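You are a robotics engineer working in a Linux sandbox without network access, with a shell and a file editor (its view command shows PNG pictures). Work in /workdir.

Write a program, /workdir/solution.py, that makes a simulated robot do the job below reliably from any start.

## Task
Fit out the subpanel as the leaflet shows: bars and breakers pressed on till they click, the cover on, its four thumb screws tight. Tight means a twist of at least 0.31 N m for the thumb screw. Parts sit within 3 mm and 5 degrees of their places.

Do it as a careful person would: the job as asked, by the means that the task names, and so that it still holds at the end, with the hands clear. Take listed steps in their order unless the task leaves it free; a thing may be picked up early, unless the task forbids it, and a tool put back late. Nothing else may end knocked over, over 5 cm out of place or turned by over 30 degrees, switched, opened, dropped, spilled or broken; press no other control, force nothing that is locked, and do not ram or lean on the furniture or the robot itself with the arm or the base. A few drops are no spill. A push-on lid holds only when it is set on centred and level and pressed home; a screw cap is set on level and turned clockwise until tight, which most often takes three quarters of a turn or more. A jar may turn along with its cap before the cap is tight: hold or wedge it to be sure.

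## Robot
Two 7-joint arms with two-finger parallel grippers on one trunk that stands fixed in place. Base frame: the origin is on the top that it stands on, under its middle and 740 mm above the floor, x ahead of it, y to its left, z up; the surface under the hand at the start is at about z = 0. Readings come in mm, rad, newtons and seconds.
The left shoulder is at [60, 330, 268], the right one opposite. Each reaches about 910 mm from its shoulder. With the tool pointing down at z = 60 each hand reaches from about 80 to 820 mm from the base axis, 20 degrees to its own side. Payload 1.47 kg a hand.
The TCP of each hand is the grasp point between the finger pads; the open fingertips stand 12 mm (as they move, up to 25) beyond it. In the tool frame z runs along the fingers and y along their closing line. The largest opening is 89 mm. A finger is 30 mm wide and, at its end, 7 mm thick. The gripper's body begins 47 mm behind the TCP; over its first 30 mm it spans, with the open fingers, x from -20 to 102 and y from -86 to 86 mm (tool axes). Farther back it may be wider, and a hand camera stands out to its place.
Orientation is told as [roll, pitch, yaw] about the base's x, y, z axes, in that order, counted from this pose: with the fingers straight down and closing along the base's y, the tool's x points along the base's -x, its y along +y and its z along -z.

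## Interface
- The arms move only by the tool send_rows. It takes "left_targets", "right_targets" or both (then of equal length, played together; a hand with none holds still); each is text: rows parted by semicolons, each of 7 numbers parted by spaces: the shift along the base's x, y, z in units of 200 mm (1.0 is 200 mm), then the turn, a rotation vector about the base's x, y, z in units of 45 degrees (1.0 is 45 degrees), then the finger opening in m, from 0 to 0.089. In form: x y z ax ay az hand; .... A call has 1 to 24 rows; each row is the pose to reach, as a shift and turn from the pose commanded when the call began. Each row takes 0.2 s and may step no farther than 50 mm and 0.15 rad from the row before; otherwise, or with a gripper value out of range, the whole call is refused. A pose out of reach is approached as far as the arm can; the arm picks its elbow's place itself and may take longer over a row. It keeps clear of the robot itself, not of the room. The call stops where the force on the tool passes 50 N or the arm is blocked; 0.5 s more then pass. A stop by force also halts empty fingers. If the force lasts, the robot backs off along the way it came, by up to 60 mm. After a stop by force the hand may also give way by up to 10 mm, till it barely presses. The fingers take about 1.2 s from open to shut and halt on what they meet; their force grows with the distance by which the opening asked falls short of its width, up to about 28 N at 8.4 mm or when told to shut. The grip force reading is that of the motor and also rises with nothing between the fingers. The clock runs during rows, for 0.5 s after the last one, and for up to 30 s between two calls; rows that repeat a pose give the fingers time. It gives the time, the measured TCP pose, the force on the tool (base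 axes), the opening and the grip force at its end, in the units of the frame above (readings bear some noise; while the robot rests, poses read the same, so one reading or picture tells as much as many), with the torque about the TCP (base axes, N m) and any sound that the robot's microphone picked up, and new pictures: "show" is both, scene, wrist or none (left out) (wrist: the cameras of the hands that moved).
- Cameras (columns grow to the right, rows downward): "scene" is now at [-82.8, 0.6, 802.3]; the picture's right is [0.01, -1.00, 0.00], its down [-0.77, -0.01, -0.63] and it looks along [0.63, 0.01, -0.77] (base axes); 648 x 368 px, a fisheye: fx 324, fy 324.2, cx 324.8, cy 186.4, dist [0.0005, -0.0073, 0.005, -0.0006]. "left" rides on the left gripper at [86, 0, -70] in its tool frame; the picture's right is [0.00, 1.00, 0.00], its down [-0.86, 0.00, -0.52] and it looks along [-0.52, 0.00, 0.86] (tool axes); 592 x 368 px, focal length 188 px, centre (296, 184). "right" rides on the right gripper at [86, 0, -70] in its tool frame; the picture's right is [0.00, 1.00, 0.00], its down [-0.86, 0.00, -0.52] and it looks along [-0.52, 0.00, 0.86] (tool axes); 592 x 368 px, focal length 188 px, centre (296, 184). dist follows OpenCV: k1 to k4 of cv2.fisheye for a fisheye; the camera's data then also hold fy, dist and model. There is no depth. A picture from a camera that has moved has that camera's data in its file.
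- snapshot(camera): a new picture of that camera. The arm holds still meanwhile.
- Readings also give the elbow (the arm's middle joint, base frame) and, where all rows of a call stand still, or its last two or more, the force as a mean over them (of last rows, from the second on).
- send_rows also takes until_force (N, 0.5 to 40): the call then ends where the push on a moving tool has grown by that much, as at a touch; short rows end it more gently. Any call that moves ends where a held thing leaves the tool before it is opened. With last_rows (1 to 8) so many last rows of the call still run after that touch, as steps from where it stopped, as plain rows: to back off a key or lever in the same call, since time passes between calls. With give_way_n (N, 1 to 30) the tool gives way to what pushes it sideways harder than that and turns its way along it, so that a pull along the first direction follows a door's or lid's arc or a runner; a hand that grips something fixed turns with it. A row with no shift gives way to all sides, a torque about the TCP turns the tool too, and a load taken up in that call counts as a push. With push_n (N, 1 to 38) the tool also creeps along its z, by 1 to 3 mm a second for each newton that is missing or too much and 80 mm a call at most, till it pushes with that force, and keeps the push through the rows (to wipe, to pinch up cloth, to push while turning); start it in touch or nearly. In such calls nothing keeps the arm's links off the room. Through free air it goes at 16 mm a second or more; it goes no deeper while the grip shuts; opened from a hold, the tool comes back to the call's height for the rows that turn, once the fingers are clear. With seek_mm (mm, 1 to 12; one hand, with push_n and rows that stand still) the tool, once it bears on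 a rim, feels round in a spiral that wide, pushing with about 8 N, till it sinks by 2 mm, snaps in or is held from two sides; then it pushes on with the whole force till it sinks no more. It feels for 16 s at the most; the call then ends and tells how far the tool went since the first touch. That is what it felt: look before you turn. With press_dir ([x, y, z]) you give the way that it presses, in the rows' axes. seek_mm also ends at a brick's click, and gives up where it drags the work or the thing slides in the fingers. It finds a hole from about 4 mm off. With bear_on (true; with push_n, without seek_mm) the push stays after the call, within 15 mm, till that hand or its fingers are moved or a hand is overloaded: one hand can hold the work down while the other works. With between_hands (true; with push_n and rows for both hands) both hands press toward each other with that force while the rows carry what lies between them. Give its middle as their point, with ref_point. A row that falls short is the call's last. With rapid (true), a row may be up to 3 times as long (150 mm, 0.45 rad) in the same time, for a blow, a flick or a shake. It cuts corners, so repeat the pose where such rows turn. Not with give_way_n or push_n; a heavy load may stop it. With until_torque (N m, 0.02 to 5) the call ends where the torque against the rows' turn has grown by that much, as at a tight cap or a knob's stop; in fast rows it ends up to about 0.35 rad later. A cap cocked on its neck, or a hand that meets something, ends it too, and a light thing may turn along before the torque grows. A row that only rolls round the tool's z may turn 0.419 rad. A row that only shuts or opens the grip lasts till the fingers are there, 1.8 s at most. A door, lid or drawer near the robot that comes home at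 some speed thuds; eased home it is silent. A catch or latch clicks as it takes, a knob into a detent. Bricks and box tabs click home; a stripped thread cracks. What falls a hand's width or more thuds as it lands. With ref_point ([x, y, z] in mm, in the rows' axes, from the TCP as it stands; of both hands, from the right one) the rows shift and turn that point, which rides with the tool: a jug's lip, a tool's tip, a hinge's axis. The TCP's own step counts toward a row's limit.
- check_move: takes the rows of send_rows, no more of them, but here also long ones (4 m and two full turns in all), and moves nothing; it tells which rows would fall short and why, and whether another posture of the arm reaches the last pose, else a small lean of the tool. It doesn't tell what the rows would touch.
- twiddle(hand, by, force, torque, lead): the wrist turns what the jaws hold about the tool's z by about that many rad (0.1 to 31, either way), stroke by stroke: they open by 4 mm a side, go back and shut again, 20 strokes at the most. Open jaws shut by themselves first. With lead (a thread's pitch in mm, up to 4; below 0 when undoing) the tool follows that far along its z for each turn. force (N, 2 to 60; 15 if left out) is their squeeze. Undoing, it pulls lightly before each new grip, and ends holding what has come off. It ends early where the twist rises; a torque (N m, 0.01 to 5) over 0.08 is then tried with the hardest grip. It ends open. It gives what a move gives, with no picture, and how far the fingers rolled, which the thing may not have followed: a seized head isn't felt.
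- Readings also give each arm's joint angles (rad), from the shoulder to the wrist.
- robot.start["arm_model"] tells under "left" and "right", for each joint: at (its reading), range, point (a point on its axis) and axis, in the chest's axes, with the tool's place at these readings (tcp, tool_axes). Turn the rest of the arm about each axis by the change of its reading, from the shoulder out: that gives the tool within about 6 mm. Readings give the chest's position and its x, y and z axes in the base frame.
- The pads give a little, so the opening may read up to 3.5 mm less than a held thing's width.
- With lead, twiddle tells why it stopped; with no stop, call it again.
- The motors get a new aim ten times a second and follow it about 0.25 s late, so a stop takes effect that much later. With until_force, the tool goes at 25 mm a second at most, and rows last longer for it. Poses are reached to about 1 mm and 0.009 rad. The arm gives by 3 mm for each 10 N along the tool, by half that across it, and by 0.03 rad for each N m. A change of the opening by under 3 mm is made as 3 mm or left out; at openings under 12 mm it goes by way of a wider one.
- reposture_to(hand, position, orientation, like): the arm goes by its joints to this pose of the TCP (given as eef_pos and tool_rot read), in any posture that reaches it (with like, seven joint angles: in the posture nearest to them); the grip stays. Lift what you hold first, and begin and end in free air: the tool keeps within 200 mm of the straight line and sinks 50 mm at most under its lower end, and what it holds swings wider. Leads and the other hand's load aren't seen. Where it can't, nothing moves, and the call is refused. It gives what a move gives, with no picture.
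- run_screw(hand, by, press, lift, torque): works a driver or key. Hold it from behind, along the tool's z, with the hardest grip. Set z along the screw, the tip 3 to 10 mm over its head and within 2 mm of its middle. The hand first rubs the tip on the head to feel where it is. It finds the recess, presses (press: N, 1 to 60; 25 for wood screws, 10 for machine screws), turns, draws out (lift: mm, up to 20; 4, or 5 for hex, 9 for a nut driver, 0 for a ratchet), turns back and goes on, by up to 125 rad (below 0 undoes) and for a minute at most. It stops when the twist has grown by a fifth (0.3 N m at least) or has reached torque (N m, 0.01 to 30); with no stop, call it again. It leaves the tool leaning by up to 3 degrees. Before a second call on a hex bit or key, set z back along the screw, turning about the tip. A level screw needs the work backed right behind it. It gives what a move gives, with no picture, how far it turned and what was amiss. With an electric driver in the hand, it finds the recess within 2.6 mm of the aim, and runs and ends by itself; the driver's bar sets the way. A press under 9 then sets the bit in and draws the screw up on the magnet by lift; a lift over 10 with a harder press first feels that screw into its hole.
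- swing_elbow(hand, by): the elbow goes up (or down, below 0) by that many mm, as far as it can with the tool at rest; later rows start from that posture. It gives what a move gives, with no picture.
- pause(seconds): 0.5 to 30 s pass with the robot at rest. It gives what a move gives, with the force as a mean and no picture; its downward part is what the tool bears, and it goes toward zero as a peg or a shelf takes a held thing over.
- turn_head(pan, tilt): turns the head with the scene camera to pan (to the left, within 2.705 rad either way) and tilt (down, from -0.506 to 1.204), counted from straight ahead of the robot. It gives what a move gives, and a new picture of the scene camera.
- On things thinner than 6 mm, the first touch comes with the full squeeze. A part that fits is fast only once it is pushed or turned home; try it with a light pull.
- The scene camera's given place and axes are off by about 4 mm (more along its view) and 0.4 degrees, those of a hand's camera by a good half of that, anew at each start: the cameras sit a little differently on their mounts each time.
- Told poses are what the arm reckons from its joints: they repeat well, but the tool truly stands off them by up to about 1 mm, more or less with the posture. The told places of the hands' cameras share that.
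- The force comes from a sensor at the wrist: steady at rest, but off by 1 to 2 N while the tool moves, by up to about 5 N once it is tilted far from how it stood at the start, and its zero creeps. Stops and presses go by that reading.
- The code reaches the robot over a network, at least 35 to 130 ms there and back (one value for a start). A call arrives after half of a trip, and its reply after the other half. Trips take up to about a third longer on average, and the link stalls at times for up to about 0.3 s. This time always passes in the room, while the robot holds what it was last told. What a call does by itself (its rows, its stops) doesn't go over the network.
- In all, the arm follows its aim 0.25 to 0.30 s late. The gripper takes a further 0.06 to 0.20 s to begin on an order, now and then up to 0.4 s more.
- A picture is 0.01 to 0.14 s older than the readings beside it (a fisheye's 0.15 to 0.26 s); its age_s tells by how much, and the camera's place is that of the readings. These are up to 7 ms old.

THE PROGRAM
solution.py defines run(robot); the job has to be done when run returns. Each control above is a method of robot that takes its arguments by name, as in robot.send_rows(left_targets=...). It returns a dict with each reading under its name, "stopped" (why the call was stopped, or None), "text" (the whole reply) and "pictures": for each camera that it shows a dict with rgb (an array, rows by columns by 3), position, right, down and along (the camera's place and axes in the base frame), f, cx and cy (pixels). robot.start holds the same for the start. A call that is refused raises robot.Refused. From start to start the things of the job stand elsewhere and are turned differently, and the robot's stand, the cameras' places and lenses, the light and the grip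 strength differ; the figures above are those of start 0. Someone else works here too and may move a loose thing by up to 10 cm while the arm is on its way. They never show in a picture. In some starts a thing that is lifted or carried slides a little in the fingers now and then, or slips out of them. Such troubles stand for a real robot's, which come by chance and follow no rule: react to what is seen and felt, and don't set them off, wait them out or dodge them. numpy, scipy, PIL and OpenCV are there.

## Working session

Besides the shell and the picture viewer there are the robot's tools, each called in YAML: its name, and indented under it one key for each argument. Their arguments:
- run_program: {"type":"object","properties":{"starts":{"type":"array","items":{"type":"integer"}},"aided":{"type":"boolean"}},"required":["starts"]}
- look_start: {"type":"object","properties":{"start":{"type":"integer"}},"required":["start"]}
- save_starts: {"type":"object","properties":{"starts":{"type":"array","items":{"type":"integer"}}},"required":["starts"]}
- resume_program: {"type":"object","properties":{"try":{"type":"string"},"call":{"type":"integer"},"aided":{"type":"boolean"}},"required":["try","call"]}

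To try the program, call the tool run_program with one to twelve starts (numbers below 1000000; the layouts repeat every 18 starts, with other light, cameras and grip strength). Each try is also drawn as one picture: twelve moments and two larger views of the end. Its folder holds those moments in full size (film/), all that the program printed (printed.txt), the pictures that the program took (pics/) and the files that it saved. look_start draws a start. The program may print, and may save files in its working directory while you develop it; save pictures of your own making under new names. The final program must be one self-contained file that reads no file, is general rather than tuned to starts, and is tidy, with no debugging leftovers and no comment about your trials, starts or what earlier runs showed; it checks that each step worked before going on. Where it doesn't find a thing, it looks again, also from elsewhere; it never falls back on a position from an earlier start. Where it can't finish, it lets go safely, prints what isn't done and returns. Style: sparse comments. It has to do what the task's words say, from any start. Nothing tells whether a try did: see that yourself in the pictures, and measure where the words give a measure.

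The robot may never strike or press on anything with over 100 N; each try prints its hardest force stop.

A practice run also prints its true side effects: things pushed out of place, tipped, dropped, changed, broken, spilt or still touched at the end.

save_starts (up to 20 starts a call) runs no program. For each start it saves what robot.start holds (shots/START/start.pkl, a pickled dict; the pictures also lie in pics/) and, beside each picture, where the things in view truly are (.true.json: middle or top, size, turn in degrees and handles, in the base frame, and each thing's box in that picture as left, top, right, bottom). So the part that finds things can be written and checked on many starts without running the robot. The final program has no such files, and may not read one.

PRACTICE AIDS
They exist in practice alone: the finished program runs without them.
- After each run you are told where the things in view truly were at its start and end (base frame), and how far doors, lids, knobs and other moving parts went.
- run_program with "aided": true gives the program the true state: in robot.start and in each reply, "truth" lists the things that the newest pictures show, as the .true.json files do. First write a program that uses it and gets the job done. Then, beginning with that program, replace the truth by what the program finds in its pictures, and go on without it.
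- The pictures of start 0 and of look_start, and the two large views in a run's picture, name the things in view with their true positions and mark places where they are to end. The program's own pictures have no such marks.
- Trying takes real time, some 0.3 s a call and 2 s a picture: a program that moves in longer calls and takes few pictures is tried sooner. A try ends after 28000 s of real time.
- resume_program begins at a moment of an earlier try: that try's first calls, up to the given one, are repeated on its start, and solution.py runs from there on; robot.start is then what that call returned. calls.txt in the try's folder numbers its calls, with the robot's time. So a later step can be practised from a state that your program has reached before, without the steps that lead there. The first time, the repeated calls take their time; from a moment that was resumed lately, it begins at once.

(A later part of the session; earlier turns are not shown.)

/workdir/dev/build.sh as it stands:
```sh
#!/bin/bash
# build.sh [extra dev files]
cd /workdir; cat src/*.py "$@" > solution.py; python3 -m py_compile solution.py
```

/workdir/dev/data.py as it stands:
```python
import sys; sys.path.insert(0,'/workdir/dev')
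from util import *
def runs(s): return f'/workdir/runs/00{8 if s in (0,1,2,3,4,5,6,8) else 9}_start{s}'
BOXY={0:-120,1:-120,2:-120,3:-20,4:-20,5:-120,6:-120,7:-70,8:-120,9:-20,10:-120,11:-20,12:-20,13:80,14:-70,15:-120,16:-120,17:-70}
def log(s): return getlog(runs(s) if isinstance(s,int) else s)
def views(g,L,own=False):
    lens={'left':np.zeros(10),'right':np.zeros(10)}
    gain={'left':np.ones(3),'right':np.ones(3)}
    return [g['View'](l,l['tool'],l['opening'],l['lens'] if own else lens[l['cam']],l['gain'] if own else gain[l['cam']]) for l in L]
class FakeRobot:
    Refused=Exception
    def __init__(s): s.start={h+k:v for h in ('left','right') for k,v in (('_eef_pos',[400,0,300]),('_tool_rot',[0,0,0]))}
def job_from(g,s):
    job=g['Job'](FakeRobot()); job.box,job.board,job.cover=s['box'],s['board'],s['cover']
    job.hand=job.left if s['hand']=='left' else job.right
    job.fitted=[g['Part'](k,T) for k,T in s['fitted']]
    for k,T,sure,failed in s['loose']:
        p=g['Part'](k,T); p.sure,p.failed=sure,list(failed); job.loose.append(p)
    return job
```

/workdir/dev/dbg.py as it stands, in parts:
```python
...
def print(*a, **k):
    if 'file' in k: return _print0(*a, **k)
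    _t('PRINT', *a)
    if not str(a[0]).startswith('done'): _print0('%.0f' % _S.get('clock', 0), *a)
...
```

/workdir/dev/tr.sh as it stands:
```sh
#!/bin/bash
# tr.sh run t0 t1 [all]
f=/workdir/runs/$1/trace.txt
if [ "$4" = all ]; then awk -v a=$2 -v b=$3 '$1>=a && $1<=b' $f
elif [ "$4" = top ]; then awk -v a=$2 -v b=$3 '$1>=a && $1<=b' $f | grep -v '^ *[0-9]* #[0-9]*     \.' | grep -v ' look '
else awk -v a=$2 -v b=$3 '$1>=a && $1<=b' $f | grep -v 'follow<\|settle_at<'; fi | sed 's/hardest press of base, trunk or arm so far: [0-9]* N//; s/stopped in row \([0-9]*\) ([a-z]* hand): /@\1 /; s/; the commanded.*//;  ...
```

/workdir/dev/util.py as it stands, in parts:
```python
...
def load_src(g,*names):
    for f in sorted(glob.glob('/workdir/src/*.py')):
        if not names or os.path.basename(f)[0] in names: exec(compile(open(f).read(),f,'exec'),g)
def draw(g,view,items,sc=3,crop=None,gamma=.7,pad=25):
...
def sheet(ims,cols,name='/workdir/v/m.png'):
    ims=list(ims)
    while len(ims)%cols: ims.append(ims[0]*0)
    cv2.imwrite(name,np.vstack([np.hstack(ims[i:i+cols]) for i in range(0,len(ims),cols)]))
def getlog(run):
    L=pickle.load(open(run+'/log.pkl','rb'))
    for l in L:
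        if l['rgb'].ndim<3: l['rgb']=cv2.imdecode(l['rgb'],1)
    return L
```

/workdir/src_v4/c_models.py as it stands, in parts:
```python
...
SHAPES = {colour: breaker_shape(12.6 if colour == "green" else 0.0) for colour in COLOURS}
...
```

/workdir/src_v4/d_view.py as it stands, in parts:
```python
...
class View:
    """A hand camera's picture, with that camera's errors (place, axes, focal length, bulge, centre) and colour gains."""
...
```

View /workdir/v/m.png

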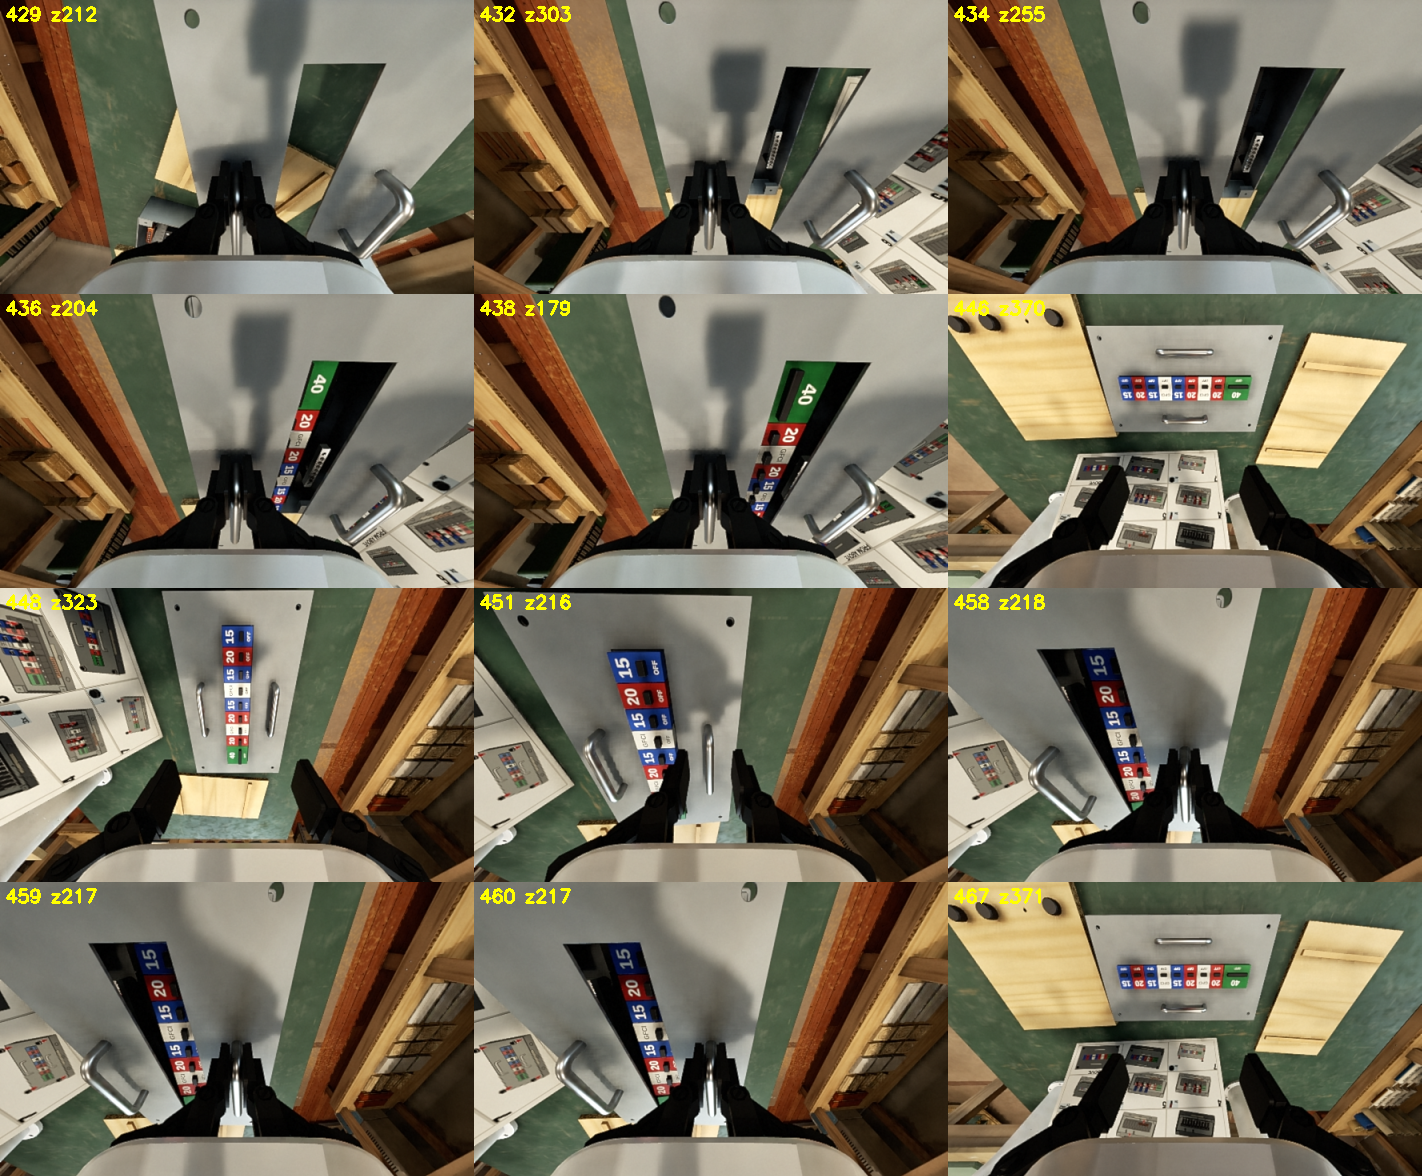

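```bash
cd /workdir && dev/build.sh dev/dbg.py
```

```text
(no output)
```

run_program:
  starts: [1004,1008,1009,1010,202,203,204,205]
  aided: true

```text
start 1004: the program ran to its end; ended at 1932 s after 735 calls; force stops 0; side effects: none; picture: runs/040_start1004/film.png
truly, at the start (base frame, mm): dead front cover middle [429.0, -469.0, 38.0], turned 17.0 degrees; double breaker middle [403.0, 343.0, 51.0], turned 90.0 degrees; plug-on breaker middle [518.0, 147.0, 51.0], turned 90.0 degrees; plug-on breaker middle [518.0, 363.0, 51.0], turned 90.0 degrees; plug-on breaker middle [403.0, 147.0, 51.0], turned 90.0 degrees; plug-on breaker middle [518.0, 201.0, 51.0], turned 90.0 degrees; plug-on breaker middle [403.0, 210.0, 51.0], turned 90.0 degrees; plug-on breaker middle [518.0, 309.0, 51.0], turned 90.0 degrees; plug-on breaker middle [518.0, 255.0, 51.0], turned 90.0 degrees; plug-on breaker middle [403.0, 273.0, 51.0], turned 90.0 degrees; neutral bar middle [709.0, 373.0, 6.0], turned -95.0 degrees; ground bar middle [642.0, 265.0, 24.0], turned -82.0 degrees; thumb screw middle [603.0, 165.0, 21.0], turned 90.0 degrees; thumb screw middle [603.0, 225.0, 21.0], turned 90.0 degrees; thumb screw middle [603.0, 285.0, 21.0], turned 90.0 degrees; thumb screw middle [599.0, 396.0, 14.0], turned -161.0 degrees
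truly, at the end (base frame, mm): dead front cover middle [498.0, -69.0, 74.0], turned 90.0 degrees; double breaker middle [498.0, -171.0, 47.0], turned 90.0 degrees; plug-on breaker middle [497.0, -132.0, 47.0], turned 90.0 degrees; plug-on breaker middle [497.0, -107.0, 47.0], turned 90.0 degrees; plug-on breaker middle [497.0, -82.0, 47.0], turned 90.0 degrees; plug-on breaker middle [497.0, -56.0, 47.0], turned 90.0 degrees; plug-on breaker middle [497.0, -31.0, 47.0], turned 90.0 degrees; plug-on breaker middle [496.0, 45.0, 47.0], turned 90.0 degrees; plug-on breaker middle [496.0, 20.0, 47.0], turned 90.0 degrees; plug-on breaker middle [496.0, -5.0, 47.0], turned 90.0 degrees; thumb screw middle [581.0, -216.0, 62.0], turned -68.0 degrees; thumb screw middle [415.0, -218.0, 62.0], turned -16.0 degrees; thumb screw middle [579.0, 80.0, 62.0], turned -76.0 degrees; thumb screw middle [413.0, 78.0, 62.0], turned -29.0 degrees; cover rest middle [455.0, -402.0, 10.0], turned 90.0 degrees; breaker board middle [489.0, 255.0, 9.0], turned 90.0 degrees
end 1931.6 calls 735 pics 93 cpu 103

start 1008: the program ran to its end; ended at 1866 s after 718 calls; force stops 0; side effects: none; picture: runs/040_start1008/film.png
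truly, at the start (base frame, mm): dead front cover middle [501.0, -486.0, 38.0], turned -6.0 degrees; double breaker middle [401.0, 296.0, 51.0], turned 90.0 degrees; plug-on breaker middle [517.0, 101.0, 51.0], turned 90.0 degrees; plug-on breaker middle [516.0, 317.0, 51.0], turned 90.0 degrees; plug-on breaker middle [402.0, 100.0, 51.0], turned 90.0 degrees; plug-on breaker middle [516.0, 155.0, 51.0], turned 90.0 degrees; plug-on breaker middle [401.0, 163.0, 51.0], turned 90.0 degrees; plug-on breaker middle [516.0, 263.0, 51.0], turned 90.0 degrees; plug-on breaker middle [516.0, 209.0, 51.0], turned 90.0 degrees; plug-on breaker middle [401.0, 226.0, 51.0], turned 90.0 degrees; neutral bar middle [678.0, 320.0, 23.0], turned 43.0 degrees; ground bar middle [653.0, 145.0, 24.0], turned 90.0 degrees; thumb screw middle [602.0, 119.0, 21.0], turned 90.0 degrees; thumb screw middle [668.0, 63.0, 14.0], turned -50.0 degrees; thumb screw middle [601.0, 239.0, 21.0], turned 90.0 degrees; thumb screw middle [687.0, 238.0, 9.0], turned 52.0 degrees
truly, at the end (base frame, mm): dead front cover middle [499.0, -121.0, 74.0], turned -90.0 degrees; double breaker middle [498.0, -222.0, 47.0], turned 90.0 degrees; plug-on breaker middle [498.0, -184.0, 47.0], turned 90.0 degrees; plug-on breaker middle [498.0, -158.0, 47.0], turned 90.0 degrees; plug-on breaker middle [498.0, -133.0, 47.0], turned 90.0 degrees; plug-on breaker middle [498.0, -108.0, 47.0], turned 90.0 degrees; plug-on breaker middle [498.0, -82.0, 47.0], turned 90.0 degrees; plug-on breaker middle [498.0, -6.0, 47.0], turned 90.0 degrees; plug-on breaker middle [498.0, -31.0, 47.0], turned 90.0 degrees; plug-on breaker middle [498.0, -57.0, 47.0], turned 90.0 degrees; thumb screw middle [415.0, -268.0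, 62.0], turned -37.0 degrees; thumb screw middle [581.0, -268.0, 62.0], turned -59.0 degrees; thumb screw middle [581.0, 28.0, 62.0], turned -137.0 degrees; thumb screw middle [415.0, 28.0, 62.0], turned 60.0 degrees; cover rest middle [476.0, -441.0, 10.0], turned 86.0 degrees; breaker board middle [511.0, 209.0, 9.0], turned 90.0 degrees
end 1866.1 calls 718 pics 91 cpu 79

start 1009: the program ran to its end; ended at 1869 s after 724 calls; force stops 0; side effects: none; picture: runs/040_start1009/film.png
truly, at the start (base frame, mm): dead front cover middle [412.0, -548.0, 37.0], turned -66.0 degrees; double breaker middle [404.0, 284.0, 51.0], turned 93.0 degrees; plug-on breaker middle [529.0, 94.0, 51.0], turned 93.0 degrees; plug-on breaker middle [518.0, 309.0, 51.0], turned 93.0 degrees; plug-on breaker middle [414.0, 88.0, 51.0], turned 93.0 degrees; plug-on breaker middle [526.0, 148.0, 51.0], turned 93.0 degrees; plug-on breaker middle [411.0, 151.0, 51.0], turned 93.0 degrees; plug-on breaker middle [521.0, 256.0, 51.0], turned 93.0 degrees; plug-on breaker middle [523.0, 202.0, 51.0], turned 93.0 degrees; plug-on breaker middle [408.0, 214.0, 51.0], turned 93.0 degrees; neutral bar middle [650.0, 313.0, 24.0], turned -70.0 degrees; ground bar middle [673.0, 131.0, 24.0], turned 63.0 degrees; thumb screw middle [613.0, 116.0, 21.0], turned 93.0 degrees; thumb screw middle [595.0, 403.0, 14.0], turned -77.0 degrees; thumb screw middle [607.0, 236.0, 21.0], turned 93.0 degrees; thumb screw middle [604.0, 296.0, 21.0], turned 93.0 degrees
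truly, at the end (base frame, mm): dead front cover middle [498.0, -119.0, 74.0], turned -90.0 degrees; double breaker middle [498.0, -221.0, 47.0], turned 90.0 degrees; plug-on breaker middle [498.0, -183.0, 47.0], turned 90.0 degrees; plug-on breaker middle [498.0, -158.0, 47.0], turned 90.0 degrees; plug-on breaker middle [498.0, -132.0, 47.0], turned 90.0 degrees; plug-on breaker middle [498.0, -107.0, 47.0], turned 90.0 degrees; plug-on breaker middle [498.0, -82.0, 47.0], turned 90.0 degrees; plug-on breaker middle [498.0, -5.0, 47.0], turned 90.0 degrees; plug-on breaker middle [498.0, -31.0, 47.0], turned 90.0 degrees; plug-on breaker middle [498.0, -56.0, 47.0], turned 90.0 degrees; thumb screw middle [581.0, -268.0, 62.0], turned -72.0 degrees; thumb screw middle [415.0, 28.0, 62.0], turned 34.0 degrees; thumb screw middle [415.0, -268.0, 62.0], turned 146.0 degrees; thumb screw middle [581.0, 28.0, 62.0], turned 100.0 degrees; cover rest middle [419.0, -452.0, 10.0], turned 85.0 degrees; breaker board middle [518.0, 201.0, 9.0], turned 93.0 degrees
end 1869.4 calls 724 pics 86 cpu 60

start 1010: the program ran to its end; ended at 2003 s after 822 calls; force stops 0; side effects: none; picture: runs/040_start1010/film.png
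truly, at the start (base frame, mm): dead front cover middle [465.0, -549.0, 38.0], turned -137.0 degrees; double breaker middle [403.0, 281.0, 51.0], turned 97.0 degrees; plug-on breaker middle [540.0, 100.0, 51.0], turned 97.0 degrees; plug-on breaker middle [515.0, 315.0, 51.0], turned 97.0 degrees; plug-on breaker middle [426.0, 87.0, 51.0], turned 97.0 degrees; plug-on breaker middle [534.0, 154.0, 51.0], turned 97.0 degrees; plug-on breaker middle [419.0, 149.0, 51.0], turned 97.0 degrees; plug-on breaker middle [521.0, 261.0, 51.0], turned 97.0 degrees; plug-on breaker middle [528.0, 208.0, 51.0], turned 97.0 degrees; plug-on breaker middle [411.0, 212.0, 51.0], turned 97.0 degrees; neutral bar middle [700.0, 361.0, 6.0], turned 122.0 degrees; ground bar middle [695.0, 91.0, 20.0], turned -33.0 degrees; thumb screw middle [623.0, 128.0, 21.0], turned 97.0 degrees; thumb screw middle [632.0, 29.0, 14.0], turned 176.0 degrees; thumb screw middle [608.0, 247.0, 21.0], turned 97.0 degrees; thumb screw middle [601.0, 307.0, 21.0], turned 97.0 degrees
truly, at the end (base frame, mm): dead front cover middle [496.0, -121.0, 74.0], turned -90.0 degrees; double breaker middle [495.0, -222.0, 47.0], turned 90.0 degrees; plug-on breaker middle [496.0, -133.0, 47.0], turned 90.0 degrees; plug-on breaker middle [496.0, -159.0, 47.0], turned 90.0 degrees; plug-on breaker middle [496.0, -184.0, 47.0], turned 90.0 degrees; plug-on breaker middle [496.0, -108.0, 47.0], turned 90.0 degrees; plug-on breaker middle [496.0, -83.0, 47.0], turned 89.0 degrees; plug-on breaker middle [497.0, -6.0, 47.0], turned 90.0 degrees; plug-on breaker middle [497.0, -32.0, 47.0], turned 90.0 degrees; plug-on breaker middle [497.0, -57.0, 47.0], turned 90.0 degrees; thumb screw middle [578.0, -269.0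, 62.0], turned -136.0 degrees; thumb screw middle [412.0, -268.0, 62.0], turned 133.0 degrees; thumb screw middle [580.0, 27.0, 62.0], turned -65.0 degrees; thumb screw middle [414.0, 28.0, 62.0], turned -79.0 degrees; cover rest middle [456.0, -470.0, 10.0], turned 102.0 degrees; breaker board middle [523.0, 207.0, 9.0], turned 97.0 degrees
666 blue: it slipped out of the fingers; trying again
691 blue: it slipped out of the fingers; trying again
end 2002.9 calls 822 pics 108 cpu 93

start 202: the program ran to its end; ended at 1845 s after 686 calls; force stops 0; side effects: none; picture: runs/040_start202/film.png
truly, at the start (base frame, mm): dead front cover middle [465.0, -386.0, 38.0], turned -175.0 degrees; double breaker middle [403.0, 393.0, 51.0], turned 90.0 degrees; plug-on breaker middle [518.0, 197.0, 51.0], turned 90.0 degrees; plug-on breaker middle [518.0, 413.0, 51.0], turned 90.0 degrees; plug-on breaker middle [403.0, 197.0, 51.0], turned 90.0 degrees; plug-on breaker middle [518.0, 251.0, 51.0], turned 90.0 degrees; plug-on breaker middle [403.0, 260.0, 51.0], turned 90.0 degrees; plug-on breaker middle [518.0, 359.0, 51.0], turned 90.0 degrees; plug-on breaker middle [518.0, 305.0, 51.0], turned 90.0 degrees; plug-on breaker middle [403.0, 323.0, 51.0], turned 90.0 degrees; neutral bar middle [654.0, 430.0, 24.0], turned -102.0 degrees; ground bar middle [655.0, 241.0, 24.0], turned 90.0 degrees; thumb screw middle [598.0, 159.0, 12.0], turned 180.0 degrees; thumb screw middle [603.0, 275.0, 21.0], turned 90.0 degrees; thumb screw middle [689.0, 313.0, 14.0], turned -11.0 degrees; thumb screw middle [603.0, 395.0, 21.0], turned 90.0 degrees
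truly, at the end (base frame, mm): dead front cover middle [497.0, -19.0, 74.0], turned -90.0 degrees; double breaker middle [497.0, -121.0, 47.0], turned 90.0 degrees; plug-on breaker middle [497.0, -83.0, 47.0], turned 90.0 degrees; plug-on breaker middle [497.0, -58.0, 47.0], turned 90.0 degrees; plug-on breaker middle [497.0, -32.0, 47.0], turned 90.0 degrees; plug-on breaker middle [497.0, -7.0, 47.0], turned 90.0 degrees; plug-on breaker middle [497.0, 19.0, 47.0], turned 90.0 degrees; plug-on breaker middle [497.0, 95.0, 47.0], turned 90.0 degrees; plug-on breaker middle [497.0, 69.0, 47.0], turned 90.0 degrees; plug-on breaker middle [497.0, 44.0, 47.0], turned 90.0 degrees; thumb screw middle [580.0, -168.0, 62.0], turned 63.0 degrees; thumb screw middle [414.0, -168.0, 62.0], turned -20.0 degrees; thumb screw middle [580.0, 128.0, 62.0], turned -100.0 degrees; thumb screw middle [414.0, 128.0, 62.0], turned -87.0 degrees; cover rest middle [485.0, -338.0, 10.0], turned 97.0 degrees; breaker board middle [513.0, 305.0, 9.0], turned 90.0 degrees
end 1845.1 calls 686 pics 89 cpu 112

start 203: the program ran to its end; ended at 2237 s after 890 calls; force stops 0; side effects: none; picture: runs/040_start203/film.png
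truly, at the start (base frame, mm): dead front cover middle [509.0, -512.0, 38.0], turned 118.0 degrees; double breaker middle [403.0, 293.0, 51.0], turned 90.0 degrees; plug-on breaker middle [518.0, 97.0, 51.0], turned 90.0 degrees; plug-on breaker middle [518.0, 313.0, 51.0], turned 90.0 degrees; plug-on breaker middle [403.0, 97.0, 51.0], turned 90.0 degrees; plug-on breaker middle [518.0, 151.0, 51.0], turned 90.0 degrees; plug-on breaker middle [403.0, 160.0, 51.0], turned 90.0 degrees; plug-on breaker middle [518.0, 259.0, 51.0], turned 90.0 degrees; plug-on breaker middle [518.0, 205.0, 51.0], turned 90.0 degrees; plug-on breaker middle [403.0, 223.0, 51.0], turned 90.0 degrees; neutral bar middle [655.0, 269.0, 24.0], turned 90.0 degrees; ground bar middle [674.0, 161.0, 24.0], turned -57.0 degrees; thumb screw middle [603.0, 115.0, 21.0], turned 90.0 degrees; thumb screw middle [600.0, 62.0, 12.0], turned -1.0 degrees; thumb screw middle [603.0, 235.0, 21.0], turned 90.0 degrees; thumb screw middle [603.0, 391.0, 14.0], turned -54.0 degrees
truly, at the end (base frame, mm): dead front cover middle [498.0, -118.0, 74.0], turned 90.0 degrees; double breaker middle [498.0, -221.0, 47.0], turned 90.0 degrees; plug-on breaker middle [498.0, -183.0, 47.0], turned 90.0 degrees; plug-on breaker middle [498.0, -157.0, 47.0], turned 90.0 degrees; plug-on breaker middle [498.0, -132.0, 47.0], turned 90.0 degrees; plug-on breaker middle [498.0, -107.0, 47.0], turned 90.0 degrees; plug-on breaker middle [498.0, -81.0, 47.0], turned 90.0 degrees; plug-on breaker middle [498.0, -5.0, 47.0], turned 90.0 degrees; plug-on breaker middle [498.0, -30.0, 47.0], turned 90.0 degrees; plug-on breaker middle [498.0, -56.0, 47.0], turned 90.0 degrees; thumb screw middle [415.0, -267.0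, 62.0], turned -5.0 degrees; thumb screw middle [581.0, -267.0, 62.0], turned 92.0 degrees; thumb screw middle [581.0, 29.0, 62.0], turned -77.0 degrees; thumb screw middle [415.0, 29.0, 62.0], turned 89.0 degrees; cover rest middle [503.0, -436.0, 10.0], turned 87.0 degrees; breaker board middle [513.0, 205.0, 9.0], turned 90.0 degrees
1898 screw: it slipped out of the fingers; trying again
end 2237.3 calls 890 pics 111 cpu 120

start 204: the program ran to its end; ended at 3807 s after 1735 calls; force stops 1, the hardest at 50 N; side effects: cover screw0 on the floor; picture: runs/040_start204/film.png
truly, at the start (base frame, mm): dead front cover middle [442.0, -540.0, 33.0], turned 93.0 degrees; double breaker middle [371.0, 288.0, 51.0], turned 99.0 degrees; plug-on breaker middle [517.0, 113.0, 51.0], turned 99.0 degrees; plug-on breaker middle [482.0, 326.0, 51.0], turned 99.0 degrees; plug-on breaker middle [404.0, 95.0, 51.0], turned 99.0 degrees; plug-on breaker middle [508.0, 167.0, 51.0], turned 99.0 degrees; plug-on breaker middle [393.0, 157.0, 51.0], turned 99.0 degrees; plug-on breaker middle [490.0, 273.0, 51.0], turned 99.0 degrees; plug-on breaker middle [499.0, 220.0, 51.0], turned 99.0 degrees; plug-on breaker middle [383.0, 219.0, 51.0], turned 99.0 degrees; neutral bar middle [624.0, 305.0, 24.0], turned 99.0 degrees; ground bar middle [645.0, 179.0, 24.0], turned 99.0 degrees; thumb screw middle [598.0, 145.0, 21.0], turned 99.0 degrees; thumb screw middle [588.0, 204.0, 21.0], turned 99.0 degrees; thumb screw middle [578.0, 263.0, 21.0], turned 99.0 degrees; thumb screw middle [568.0, 323.0, 21.0], turned 99.0 degrees
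truly, at the end (base frame, mm): dead front cover middle [499.0, -150.0, 74.0], turned 90.0 degrees; double breaker middle [498.0, -252.0, 47.0], turned 90.0 degrees; plug-on breaker middle [499.0, -163.0, 47.0], turned 90.0 degrees; plug-on breaker middle [499.0, -188.0, 47.0], turned 90.0 degrees; plug-on breaker middle [498.0, -214.0, 47.0], turned 90.0 degrees; plug-on breaker middle [499.0, -138.0, 47.0], turned 90.0 degrees; plug-on breaker middle [499.0, -112.0, 47.0], turned 90.0 degrees; plug-on breaker middle [499.0, -36.0, 47.0], turned 90.0 degrees; plug-on breaker middle [499.0, -61.0, 47.0], turned 90.0 degrees; plug-on breaker middle [499.0, -87.0, 47.0], turned 90.0 degrees; thumb screw middle [581.0, -299.0, 62.0], turned -67.0 degrees; thumb screw middle [415.0, -298.0, 62.0], turned -9.0 degrees; thumb screw middle [582.0, -3.0, 62.0], turned -71.0 degrees; cover rest middle [445.0, -441.0, 10.0], turned 90.0 degrees; breaker board middle [494.0, 219.0, 9.0], turned 99.0 degrees; subpanel box middle [499.0, -150.0, 28.0], turned 90.0 degrees
421 red: it does not go into its place; trying again
894 screw: it does not turn down tight; trying again
3804 thumb screw 4: it was not found
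3804 not done: thumb screw 4, all breakers latched
end 3806.7 calls 1719 pics 554 cpu 516

start 205: the program ran to its end; ended at 1837 s after 704 calls; force stops 0; side effects: none; picture: runs/040_start205/film.png
truly, at the start (base frame, mm): dead front cover middle [385.0, -485.0, 38.0], turned -154.0 degrees; double breaker middle [362.0, 344.0, 51.0], turned 99.0 degrees; plug-on breaker middle [505.0, 168.0, 51.0], turned 99.0 degrees; plug-on breaker middle [472.0, 381.0, 51.0], turned 99.0 degrees; plug-on breaker middle [392.0, 150.0, 51.0], turned 99.0 degrees; plug-on breaker middle [497.0, 221.0, 51.0], turned 99.0 degrees; plug-on breaker middle [382.0, 212.0, 51.0], turned 99.0 degrees; plug-on breaker middle [481.0, 328.0, 51.0], turned 99.0 degrees; plug-on breaker middle [489.0, 274.0, 51.0], turned 99.0 degrees; plug-on breaker middle [372.0, 274.0, 51.0], turned 99.0 degrees; neutral bar middle [636.0, 339.0, 24.0], turned -97.0 degrees; ground bar middle [634.0, 232.0, 24.0], turned 99.0 degrees; thumb screw middle [689.0, 119.0, 14.0], turned 166.0 degrees; thumb screw middle [577.0, 258.0, 21.0], turned 99.0 degrees; thumb screw middle [568.0, 317.0, 21.0], turned 99.0 degrees; thumb screw middle [559.0, 376.0, 21.0], turned 99.0 degrees
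truly, at the end (base frame, mm): dead front cover middle [498.0, -70.0, 74.0], turned -90.0 degrees; double breaker middle [497.0, -171.0, 47.0], turned 90.0 degrees; plug-on breaker middle [497.0, -133.0, 47.0], turned 90.0 degrees; plug-on breaker middle [497.0, -108.0, 47.0], turned 90.0 degrees; plug-on breaker middle [497.0, -82.0, 47.0], turned 90.0 degrees; plug-on breaker middle [497.0, -57.0, 47.0], turned 90.0 degrees; plug-on breaker middle [497.0, -32.0, 47.0], turned 90.0 degrees; plug-on breaker middle [497.0, 45.0, 47.0], turned 90.0 degrees; plug-on breaker middle [497.0, 19.0, 47.0], turned 90.0 degrees; plug-on breaker middle [497.0, -6.0, 47.0], turned 90.0 degrees; thumb screw middle [581.0, -218.0, 62.0], turned 156.0 degrees; thumb screw middle [415.0, -218.0, 62.0], turned 77.0 degrees; thumb screw middle [580.0, 78.0, 62.0], turned 102.0 degrees; thumb screw middle [414.0, 78.0, 62.0], turned -74.0 degrees; cover rest middle [420.0, -407.0, 10.0], turned 99.0 degrees; breaker board middle [484.0, 274.0, 9.0], turned 99.0 degrees
138 copper: it is not where it was; trying again
end 1837.3 calls 704 pics 88 cpu 66
```

```bash
cd /workdir; dev/build.sh; dev/tr.sh 040_start204 835 935 all | cut -c1-330 | head -70
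```

```text
 836 #467  l ease_to<travel<put<bring_nearer [414.7 27.7 109.4] ln [0 0] yaw -150 F [0.2 0.6 0 ] op 24.8 J [ 58 9 -18 127 4 44 68]
 836 #468 look 61 l aim<put<bring_nearer
 836 #468 in_hand d [0 0 0] turn [0 0 0] m 0.73
 837 #469  l swing<aim<put<bring_nearer [413.9 29 110.1] ln [0 0] yaw -150 F [0.1 0.6 0.1] op 24.8 J [ 58 9 -18 127 4 44 68]
 839 #470  l ease_to<feel_in<put<bring_nearer [413.9 28.5 99.8] ln [0 0] yaw -150 F [ 0.1 0.5 -0.4] op 24.8 J [ 58 10 -18 128 5 43 67]
 842 #471  l ease_to<arrived<feel_in<put [414.7 28.1 90.3] ln [0 0] yaw -150 F [ 0.9 -1.4 -0.6] T [-150 -60 -10] op 24.8 @12 TOUCH
 842 #472  l grip<release<put<bring_nearer [414.7 28.1 90.3] ln [0 0] yaw -150 F [-0.3 0.2 0 ] op 34.3 J [ 58 11 -17 128 5 41 67]
 842 #472 PLAN screw [414.1 28.5 51 ] tilt 0 yaw -30.0 -> [ 580.3 -267.8 51 ] tilt 0 yaw 0.0 right cost 4 w 25 op 37 rel 35 g [0 0 39.8] leans 0 0 cpu 0.8
 844 #473  l rise<travel<park<use [414.3 29 128.6] ln [0 0] yaw -150 F [0.1 0.7 0 ] op 34.3 J [ 58 7 -18 127 3 47 68]
 847 #474  l swing<travel<park<use [420.1 470 280 ] ln [ 0 0] yaw 150 F [-0.1 0 -0.2] op 34.3 J [ 8 -20 -25 126 -9 72 -43]
 850 #475  r swing<travel<pick<bring_nearer [414.8 27.4 136.5] ln [0 0] yaw -105 F [-0.5 0.1 -0.4] op 88.8 J [ 64 13 -19 117 6 51 -34]
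 852 #476  r grip<travel<pick<bring_nearer [414.2 28.4 135.2] ln [0 0] yaw -105 F [-0.2 0.1 -0.4] op 37.3 J [ 64 14 -19 117 6 50 -34]
 852 #477 look 62 r pick<bring_nearer
 852 #477 fit pick d [ 1.1 -0.6 0 ] turn [0 0 0] m 0.57
 853 #478  r swing<pick<bring_nearer [415.3 28.5 133.1] ln [0 0] yaw -105 F [-0.2 0.1 -0.2] op 37.3 J [ 64 14 -19 117 6 50 -34]
 858 #479  r ease_to<pick<bring_nearer [415.6 28.3 90.5] ln [0 0] yaw -105 F [-0.2 0.2 -0.3] op 37.3 J [ 62 18 -18 119 8 44 -36]
 860 #480  r grip<pick<bring_nearer [415.3 28.4 90.3] ln [0 0] yaw -105 F [-1.4 0.2 -0.2] op 24.8 J [ 62 18 -18 119 8 44 -36]
 861 #481  r ease_to<draw_out<lift<bring_nearer [415.7 28.3 90.6] ln [0 0] yaw -105 F [-0.2 0.1 -0.4] T [-10 -40 -10] op 24.8 @3 TOUCH
 862 #482  r draw_out<lift<bring_nearer [415.5 28.5 90.3] ln [0 0] yaw -105 F [-0.7 -0.2 1.8] op 24.8 J [ 62 18 -18 119 8 44 -36]
 864 #483  r ease_to<draw_out<lift<bring_nearer [415.2 27.7 103.8] ln [0 0] yaw -105 F [-0.2 0.1 -0.8] op 24.8 J [ 62 17 -18 119 7 46 -35]
 866 #484  r rise<lift<bring_nearer [415.3 27.7 143.1] ln [0 0] yaw -105 F [ 0.1 0.3 -0.6] op 24.8 J [ 62 13 -18 116 5 52 -34]
 868 #485  r swing<travel<put<bring_nearer [ 580.4 -267.8 143.4] ln [0 0] yaw -75 F [-0.3 -0.1 -0.5] op 24.8 J [ 26 16 -20 112 7 53 -103]
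 870 #486  r ease_to<travel<put<bring_nearer [ 580.3 -267.7 109.5] ln [0 0] yaw -75 F [-0.2 0.2 -0.5] op 24.8 J [ 25 19 -19 114 8 48 -104]
 870 #487 look 63 r aim<put<bring_nearer
 870 #487 in_hand d [-0.2 0 1.3] turn [0 0 0] m 0.55
 871 #488  r swing<aim<put<bring_nearer [ 581.4 -267.2 110.7] ln [0 0] yaw -75 F [-0.1 0.1 -0.3] op 24.8 J [ 25 20 -19 113 8 49 -104]
 872 #489  r ease_to<feel_in<put<bring_nearer [ 581.6 -267.8 101 ] ln [0 0] yaw -75 F [-0.2 0.1 -0.9] op 24.8 J [ 25 21 -19 114 9 47 -104]
 875 #490  r ease_to<arrived<feel_in<put [ 581.4 -267.5 93.2] ln [0 0] yaw -75 F [-2.5 -0.3 -0.8] T [-10 -20 -10] op 24.8 @11 TOUCH
 876 #491  r grip<release<put<bring_nearer [ 581.7 -267.4 93.8] ln [0 0] yaw -75 F [-0.2 0 -0.5] op 34.3 J [ 24 21 -19 114 9 46 -104]
 877 #492  r rise<tighten [ 581.5 -266.9 128.3] ln [0 0] yaw -75 F [ 0.3 0.1 -0.6] op 34.3 heard: thud, thud J [ 25 18 -19 112 7 51 -103]
 878 #493  r swing<travel<tighten [ 581.6 -268.8 128.3] ln [0 0] yaw -83 F [-0.1 0 -0.4] op 34.3 J [ 25 18 -20 112 8 51 -96]
 879 #494  r grip<travel<tighten [ 581.6 -268.8 128.3] ln [0 0] yaw -83 F [-0.1 0 -0.4] op 37.6 J [ 25 18 -20 112 8 51 -96]
 880 #495  r ease_to<travel<tighten [ 581.9 -269 122.6] ln [0 0] yaw -83 F [-0.1 0.1 -0.3] op 37.6 J [ 25 19 -20 113 8 50 -96]
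 880 #496 look 64 r tighten
 880 #496 fit tighten d [ 0.8 -1.9 0 ] turn [0 0 0] m 0.18
 881 #497  r swing<tighten [ 581.9 -268.9 120.4] ln [0 0] yaw -83 F [ 0 0.2 -0.4] op 37.6 J [ 25 19 -20 113 8 50 -96]
 884 #498  r ease_to<tighten [ 581.4 -269 93.1] ln [0 0] yaw -83 F [-0.1 0.1 -0.3] op 37.6 J [ 24 21 -19 114 9 46 -97]
 887 #499  r tighten [ 581.5 -269 93.2] ln [0 0] yaw -83 F [ 0 0.1 -0.3] T [-10 0 -10] op 0.0 fingers rolled: 0.0 strokes: 0 stopped: the jaws are shut, and hold nothing J [ 24 21 -19 114 9 
 888 #500  r grip<tighten [ 581.5 -269 93.2] ln [0 0] yaw -83 F [ 0 0.2 -0.3] op 37.0 J [ 24 21 -19 114 9 46 -97]
 890 #501  r rise<tighten [ 580.9 -269 128.6] ln [0 0] yaw -83 F [ 0 0.2 -0.5] op 37.0 J [ 25 18 -19 113 7 51 -95]
 893 #502  r swing<travel<view_from<refind_box [ 478.5 -120.6 240.3] ln [0 0] yaw -180 F [ 0.1 -0.1 -0.5] op 37.0 J [ 43 -1 -17 116 0 65 27]
 894 #503  r grip<travel<view_from<refind_box [ 478.6 -120.7 240.2] ln [0 0] yaw -180 F [-0.1 0 -0.5] op 88.8 J [ 43 -1 -17 116 0 65 27]
 894 #504 look 65 r view_from<refind_box<tighten
 894 #504 fit track_box d [74.8 74.7 0 ] turn [ 0 0 16.2] m 0.66
 894 #504 PRINT screw: it does not turn down tight; trying again
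 894 #504 LET GO
 896 #505  r swing<travel<view_from<refind_box [ 478.6 -120.7 240.2] ln [0 0] yaw -180 F [-0.1 0 -0.6] op 88.8 J [ 43 -1 -17 116 0 65 27]
 896 #506 look 66 r view_from<refind_box
 896 #506 fit track_box d [74.9 75.1 0 ] turn [ 0 0 16] m 0.67
 900 #507  r swing<travel<view_from<close_views [ 582 -267.5 139.8] ln [0 0] yaw -180 F [ 0 0.1 -0.5] op 88.8 J [ 28 17 -23 111 8 53 1]
 900 #508 look 67 r view_from<close_views<inspect<refind
 903 #509  r swing<travel<view_from<close_views [ 582.1 -267.6 140.2] ln [0 0] yaw -90 F [-0.1 0.1 -0.5] op 88.8 J [ 24 17 -19 112 7 52 -88]
 903 #510 look 68 r view_from<close_views<inspect<refind
 903 #510 found screw 2 [] cpu 2
 909 #511  r swing<travel<view_from<close_views [ 581.9 -267.8 139.9] ln [ 0 0] yaw 90 F [-0.2 0.3 -0.5] op 88.8 J [ 27 17 -21 112 8 52 91]
 909 #512 look 69 r view_from<close_views<inspect<refind
 915 #513  r swing<travel<view_from<close_views [ 512.3 -277.2 139.9] ln [0 0] yaw -30 F [ 0 0.1 -0.5] op 88.8 J [ 22 4 -15 128 1 48 -144]
 915 #514 look 70 r view_from<close_views<inspect<refind
 915 #514 found screw 4 [] cpu 4
 915 #514 INSPECT screw [ 581.7 -268.6 65.1] -> None cpu 6
 922 #515  r swing<travel<park<use [ 419.8 -470.1 280.2] ln [ 0 0] yaw -150 F [-0.2 0.1 -0.7] op 88.8 J [ 5 -19 -23 126 -8 72 -44]
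 924 #516  l swing<travel<view_from<survey [434.3 218.2 200.2] ln [0 0] yaw -180 F [0.2 0.2 0 ] op 34.3 J [ 37 -14 -19 135 -6 58 21]
 926 #517  l grip<travel<view_from<survey [434.5 218.8 200.1] ln [0 0] yaw 180 F [0.2 0.2 0 ] op 88.8 J [ 37 -14 -19 136 -6 58 21]
 926 #518 look 71 l view_from<survey<refind<locate
 928 #519  l swing<travel<view_from<survey [573.8 348.1 189.5] ln [0 0] yaw -180 F [ 0.1 -0.1 0.1] op 88.8 J [ 19 11 -23 111 5 59 -6]
 928 #520 look 72 l view_from<survey<refind<locate
 930 #521  l swing<travel<view_from<survey [573.8 110.3 189.3] ln [0 0] yaw -180 F [-0.3 0.2 -0.4] op 88.8 J [ 40 20 -20 99 7 63 18]
 930 #522 look 73 l view_from<survey<refind<locate
 934 #523  l swing<travel<view_from<survey [604.3 158.9 190.1] ln [0 0] yaw 90 F [ 0 0 -0.1] op 88.8 J [ 36 22 -22 96 9 64 -79]
 934 #524 look 74 l view_from<survey<refind<locate
```

```bash
cd /workdir && cat > dev/q11.py <<'EOF'
import sys,time; sys.path.insert(0,'/workdir/dev')
from data import *
g=globals(); load_src(g)
L=getlog('runs/040_start204')
ims=[]
for i in (60,61,62,63,64,65):
    l=L[i]; im=cv2.resize(l['rgb'][...,::-1],None,fx=1.1,fy=1.1,interpolation=cv2.INTER_CUBIC).copy(); cv2.putText(im,str(i),(5,20),0,.6,(0,255,255),2); ims.append(im)
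    print(i,l['tag'],l['tool'][:3,3],[(t['name'][:12],t.get('middle')) for t in (l['truth'] or []) if 'screw' in t['name'] or 'cover' in t['name'] or 'box' in t['name']] if isinstance(l['truth'],list) else {k:[(t['name'][:12],t.get('middle')) for t in v if 'screw' in t['name'] or 'front' in t['name'] or 'box' in t['name']] for k,v in l['truth'].items()})
sheet(ims,2)
EOF
python3 dev/q11.py
```

```text
60 pick<bring_nearer [597.5 144.7  90.6] [('dead front c', None), ('thumb screw', None), ('thumb screw', None), ('thumb screw', None), ('thumb screw', None)]
61 aim<put<bring_nearer [414.7  27.7 109.4] [('dead front c', None), ('thumb screw', None), ('thumb screw', None), ('thumb screw', None), ('thumb screw', None)]
62 pick<bring_nearer [414.2  28.4 135.2] [('dead front c', None), ('thumb screw', None), ('thumb screw', None), ('thumb screw', None), ('thumb screw', None)]
63 aim<put<bring_nearer [ 580.3 -267.7  109.5] [('dead front c', None), ('thumb screw', None), ('thumb screw', None), ('thumb screw', None), ('thumb screw', None)]
64 tighten [ 581.9 -269.   122.6] [('dead front c', None), ('thumb screw', None), ('thumb screw', None), ('thumb screw', None), ('thumb screw', None)]
65 view_from<refind_box<tighten [ 478.6 -120.7  240.2] [('dead front c', None), ('thumb screw', None), ('thumb screw', None), ('thumb screw', None), ('thumb screw', None)]
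```

View /workdir/v/m.png

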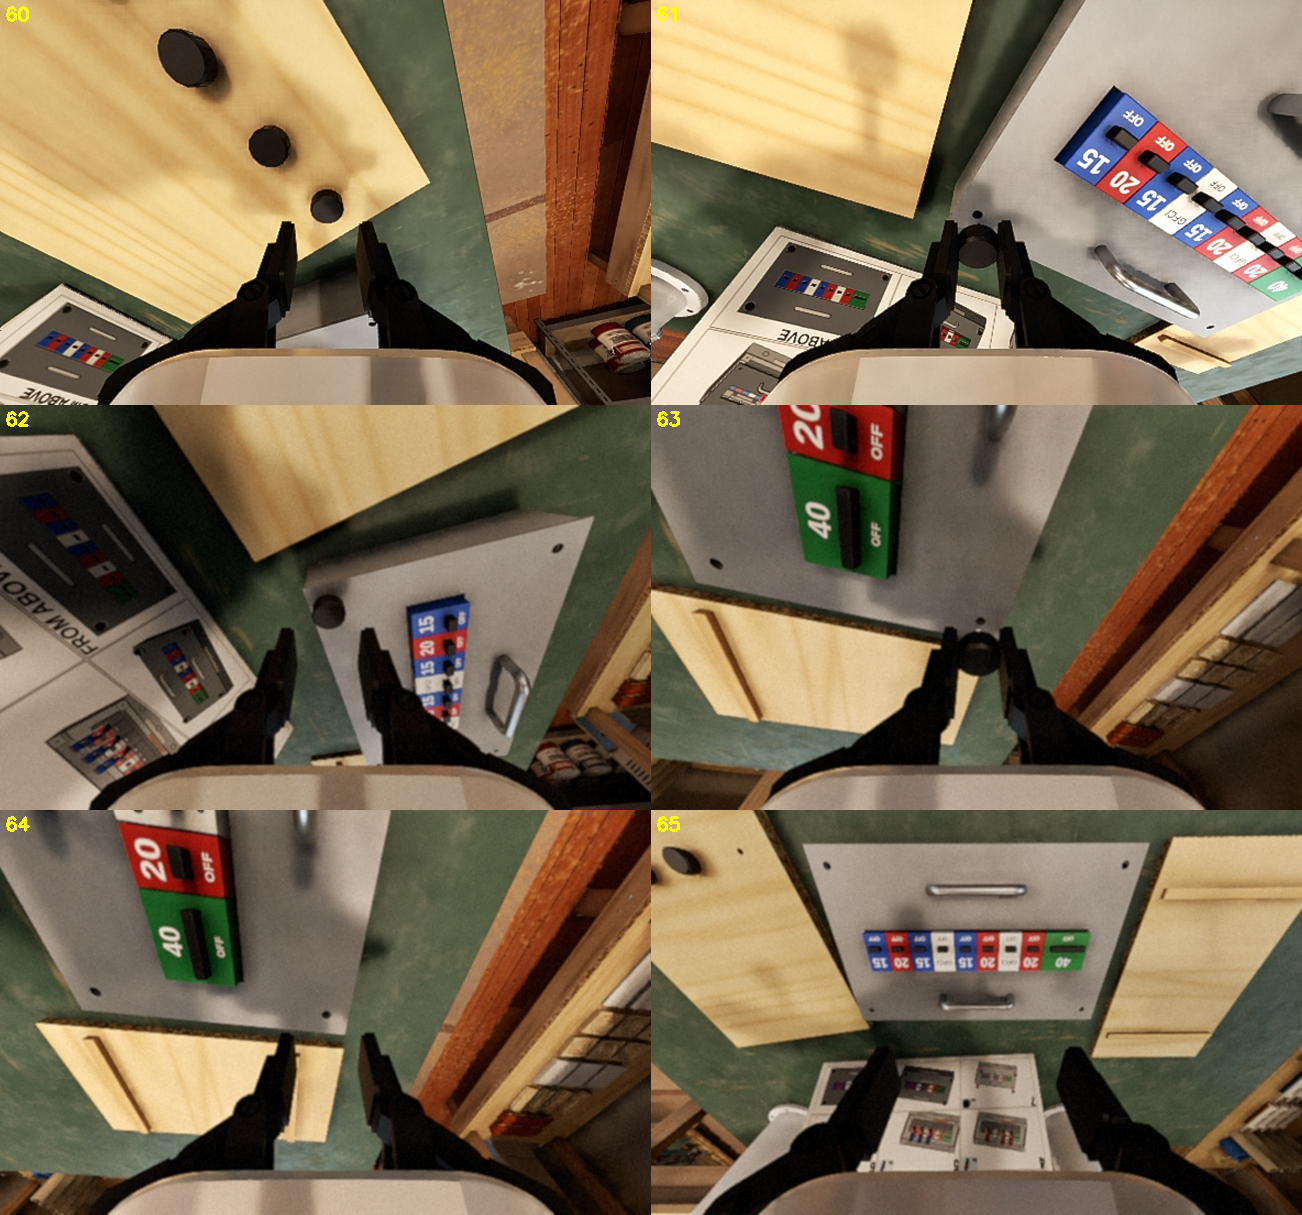

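```bash
cd /workdir && cat > dev/q11.py <<'EOF'
import sys,time; sys.path.insert(0,'/workdir/dev')
from data import *
g=globals(); load_src(g)
L=getlog('runs/040_start204'); S=pickle.load(open('runs/040_start204/states.pkl','rb'))
V=lambda i:View(L[i],L[i]['tool'],L[i]['opening'],L[i]['lens'],L[i]['gain'])
ims=[]
for i in (61,62,63):
    l=L[i]
    print(i,l['tool'][:3,3],[t for t in l['truth'] if 'screw' in t['name']][:1])
for s in S:
    if s['what']=='in_hand' and s['kind']=='screw':
        i=s['look']; v=V(i); T=v.tool@inv(s['grasp'])
        ims.append(draw(g,v,[(SHAPES['screw'],T)],7,crop=(60,60),gamma=.5)); print(i,end=' ')
sheet(ims[:6],3)
EOF
python3 dev/q11.py; sed -n 84,100p src/c_models.py
```

```text
61 [414.7  27.7 109.4] [{'name': 'thumb screw', 'centre': [415.0, 28.0, 84.0], 'size': [25.0, 25.0, 28.0], 'yaw': 69.0, 'tilt': 0, 'foot_top_z': [70.0, 98.0]}]
62 [414.2  28.4 135.2] [{'name': 'thumb screw', 'centre': [415.0, 28.0, 65.0], 'size': [25.0, 25.0, 28.0], 'yaw': 69.0, 'tilt': 0, 'foot_top_z': [51.0, 80.0]}]
63 [ 580.3 -267.7  109.5] [{'name': 'thumb screw', 'centre': [580.0, -268.0, 84.0], 'size': [25.0, 25.0, 28.0], 'yaw': 99.0, 'tilt': 0, 'foot_top_z': [70.0, 99.0]}]
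61 63 173 175 181 183 189         s.hole(0, y, 0, 2.7, 8, normal=-Z)
    for y in np.arange(-27, 28, 9):
        first = len(s.rows)
        s.hole(0, y, 12.1, 2.95, 8, weight=0.5)
        s.rows[first:, 12:15] = 0
    return s


def screw_shape():
    s = Shape(2.5)
    s.rod(0, 0, 12.55, 15.7, 26.8, sides=24)
    s.rod(0, 0, 11.0, 26.8, 28.2, sides=24, edges="top")
    s.rod(0, 0, 5.8, 11, 15.7, edges="side foot")
    s.rod(0, 0, 2.5, 0, 11, sides=10, edges="side foot")
    return s
```

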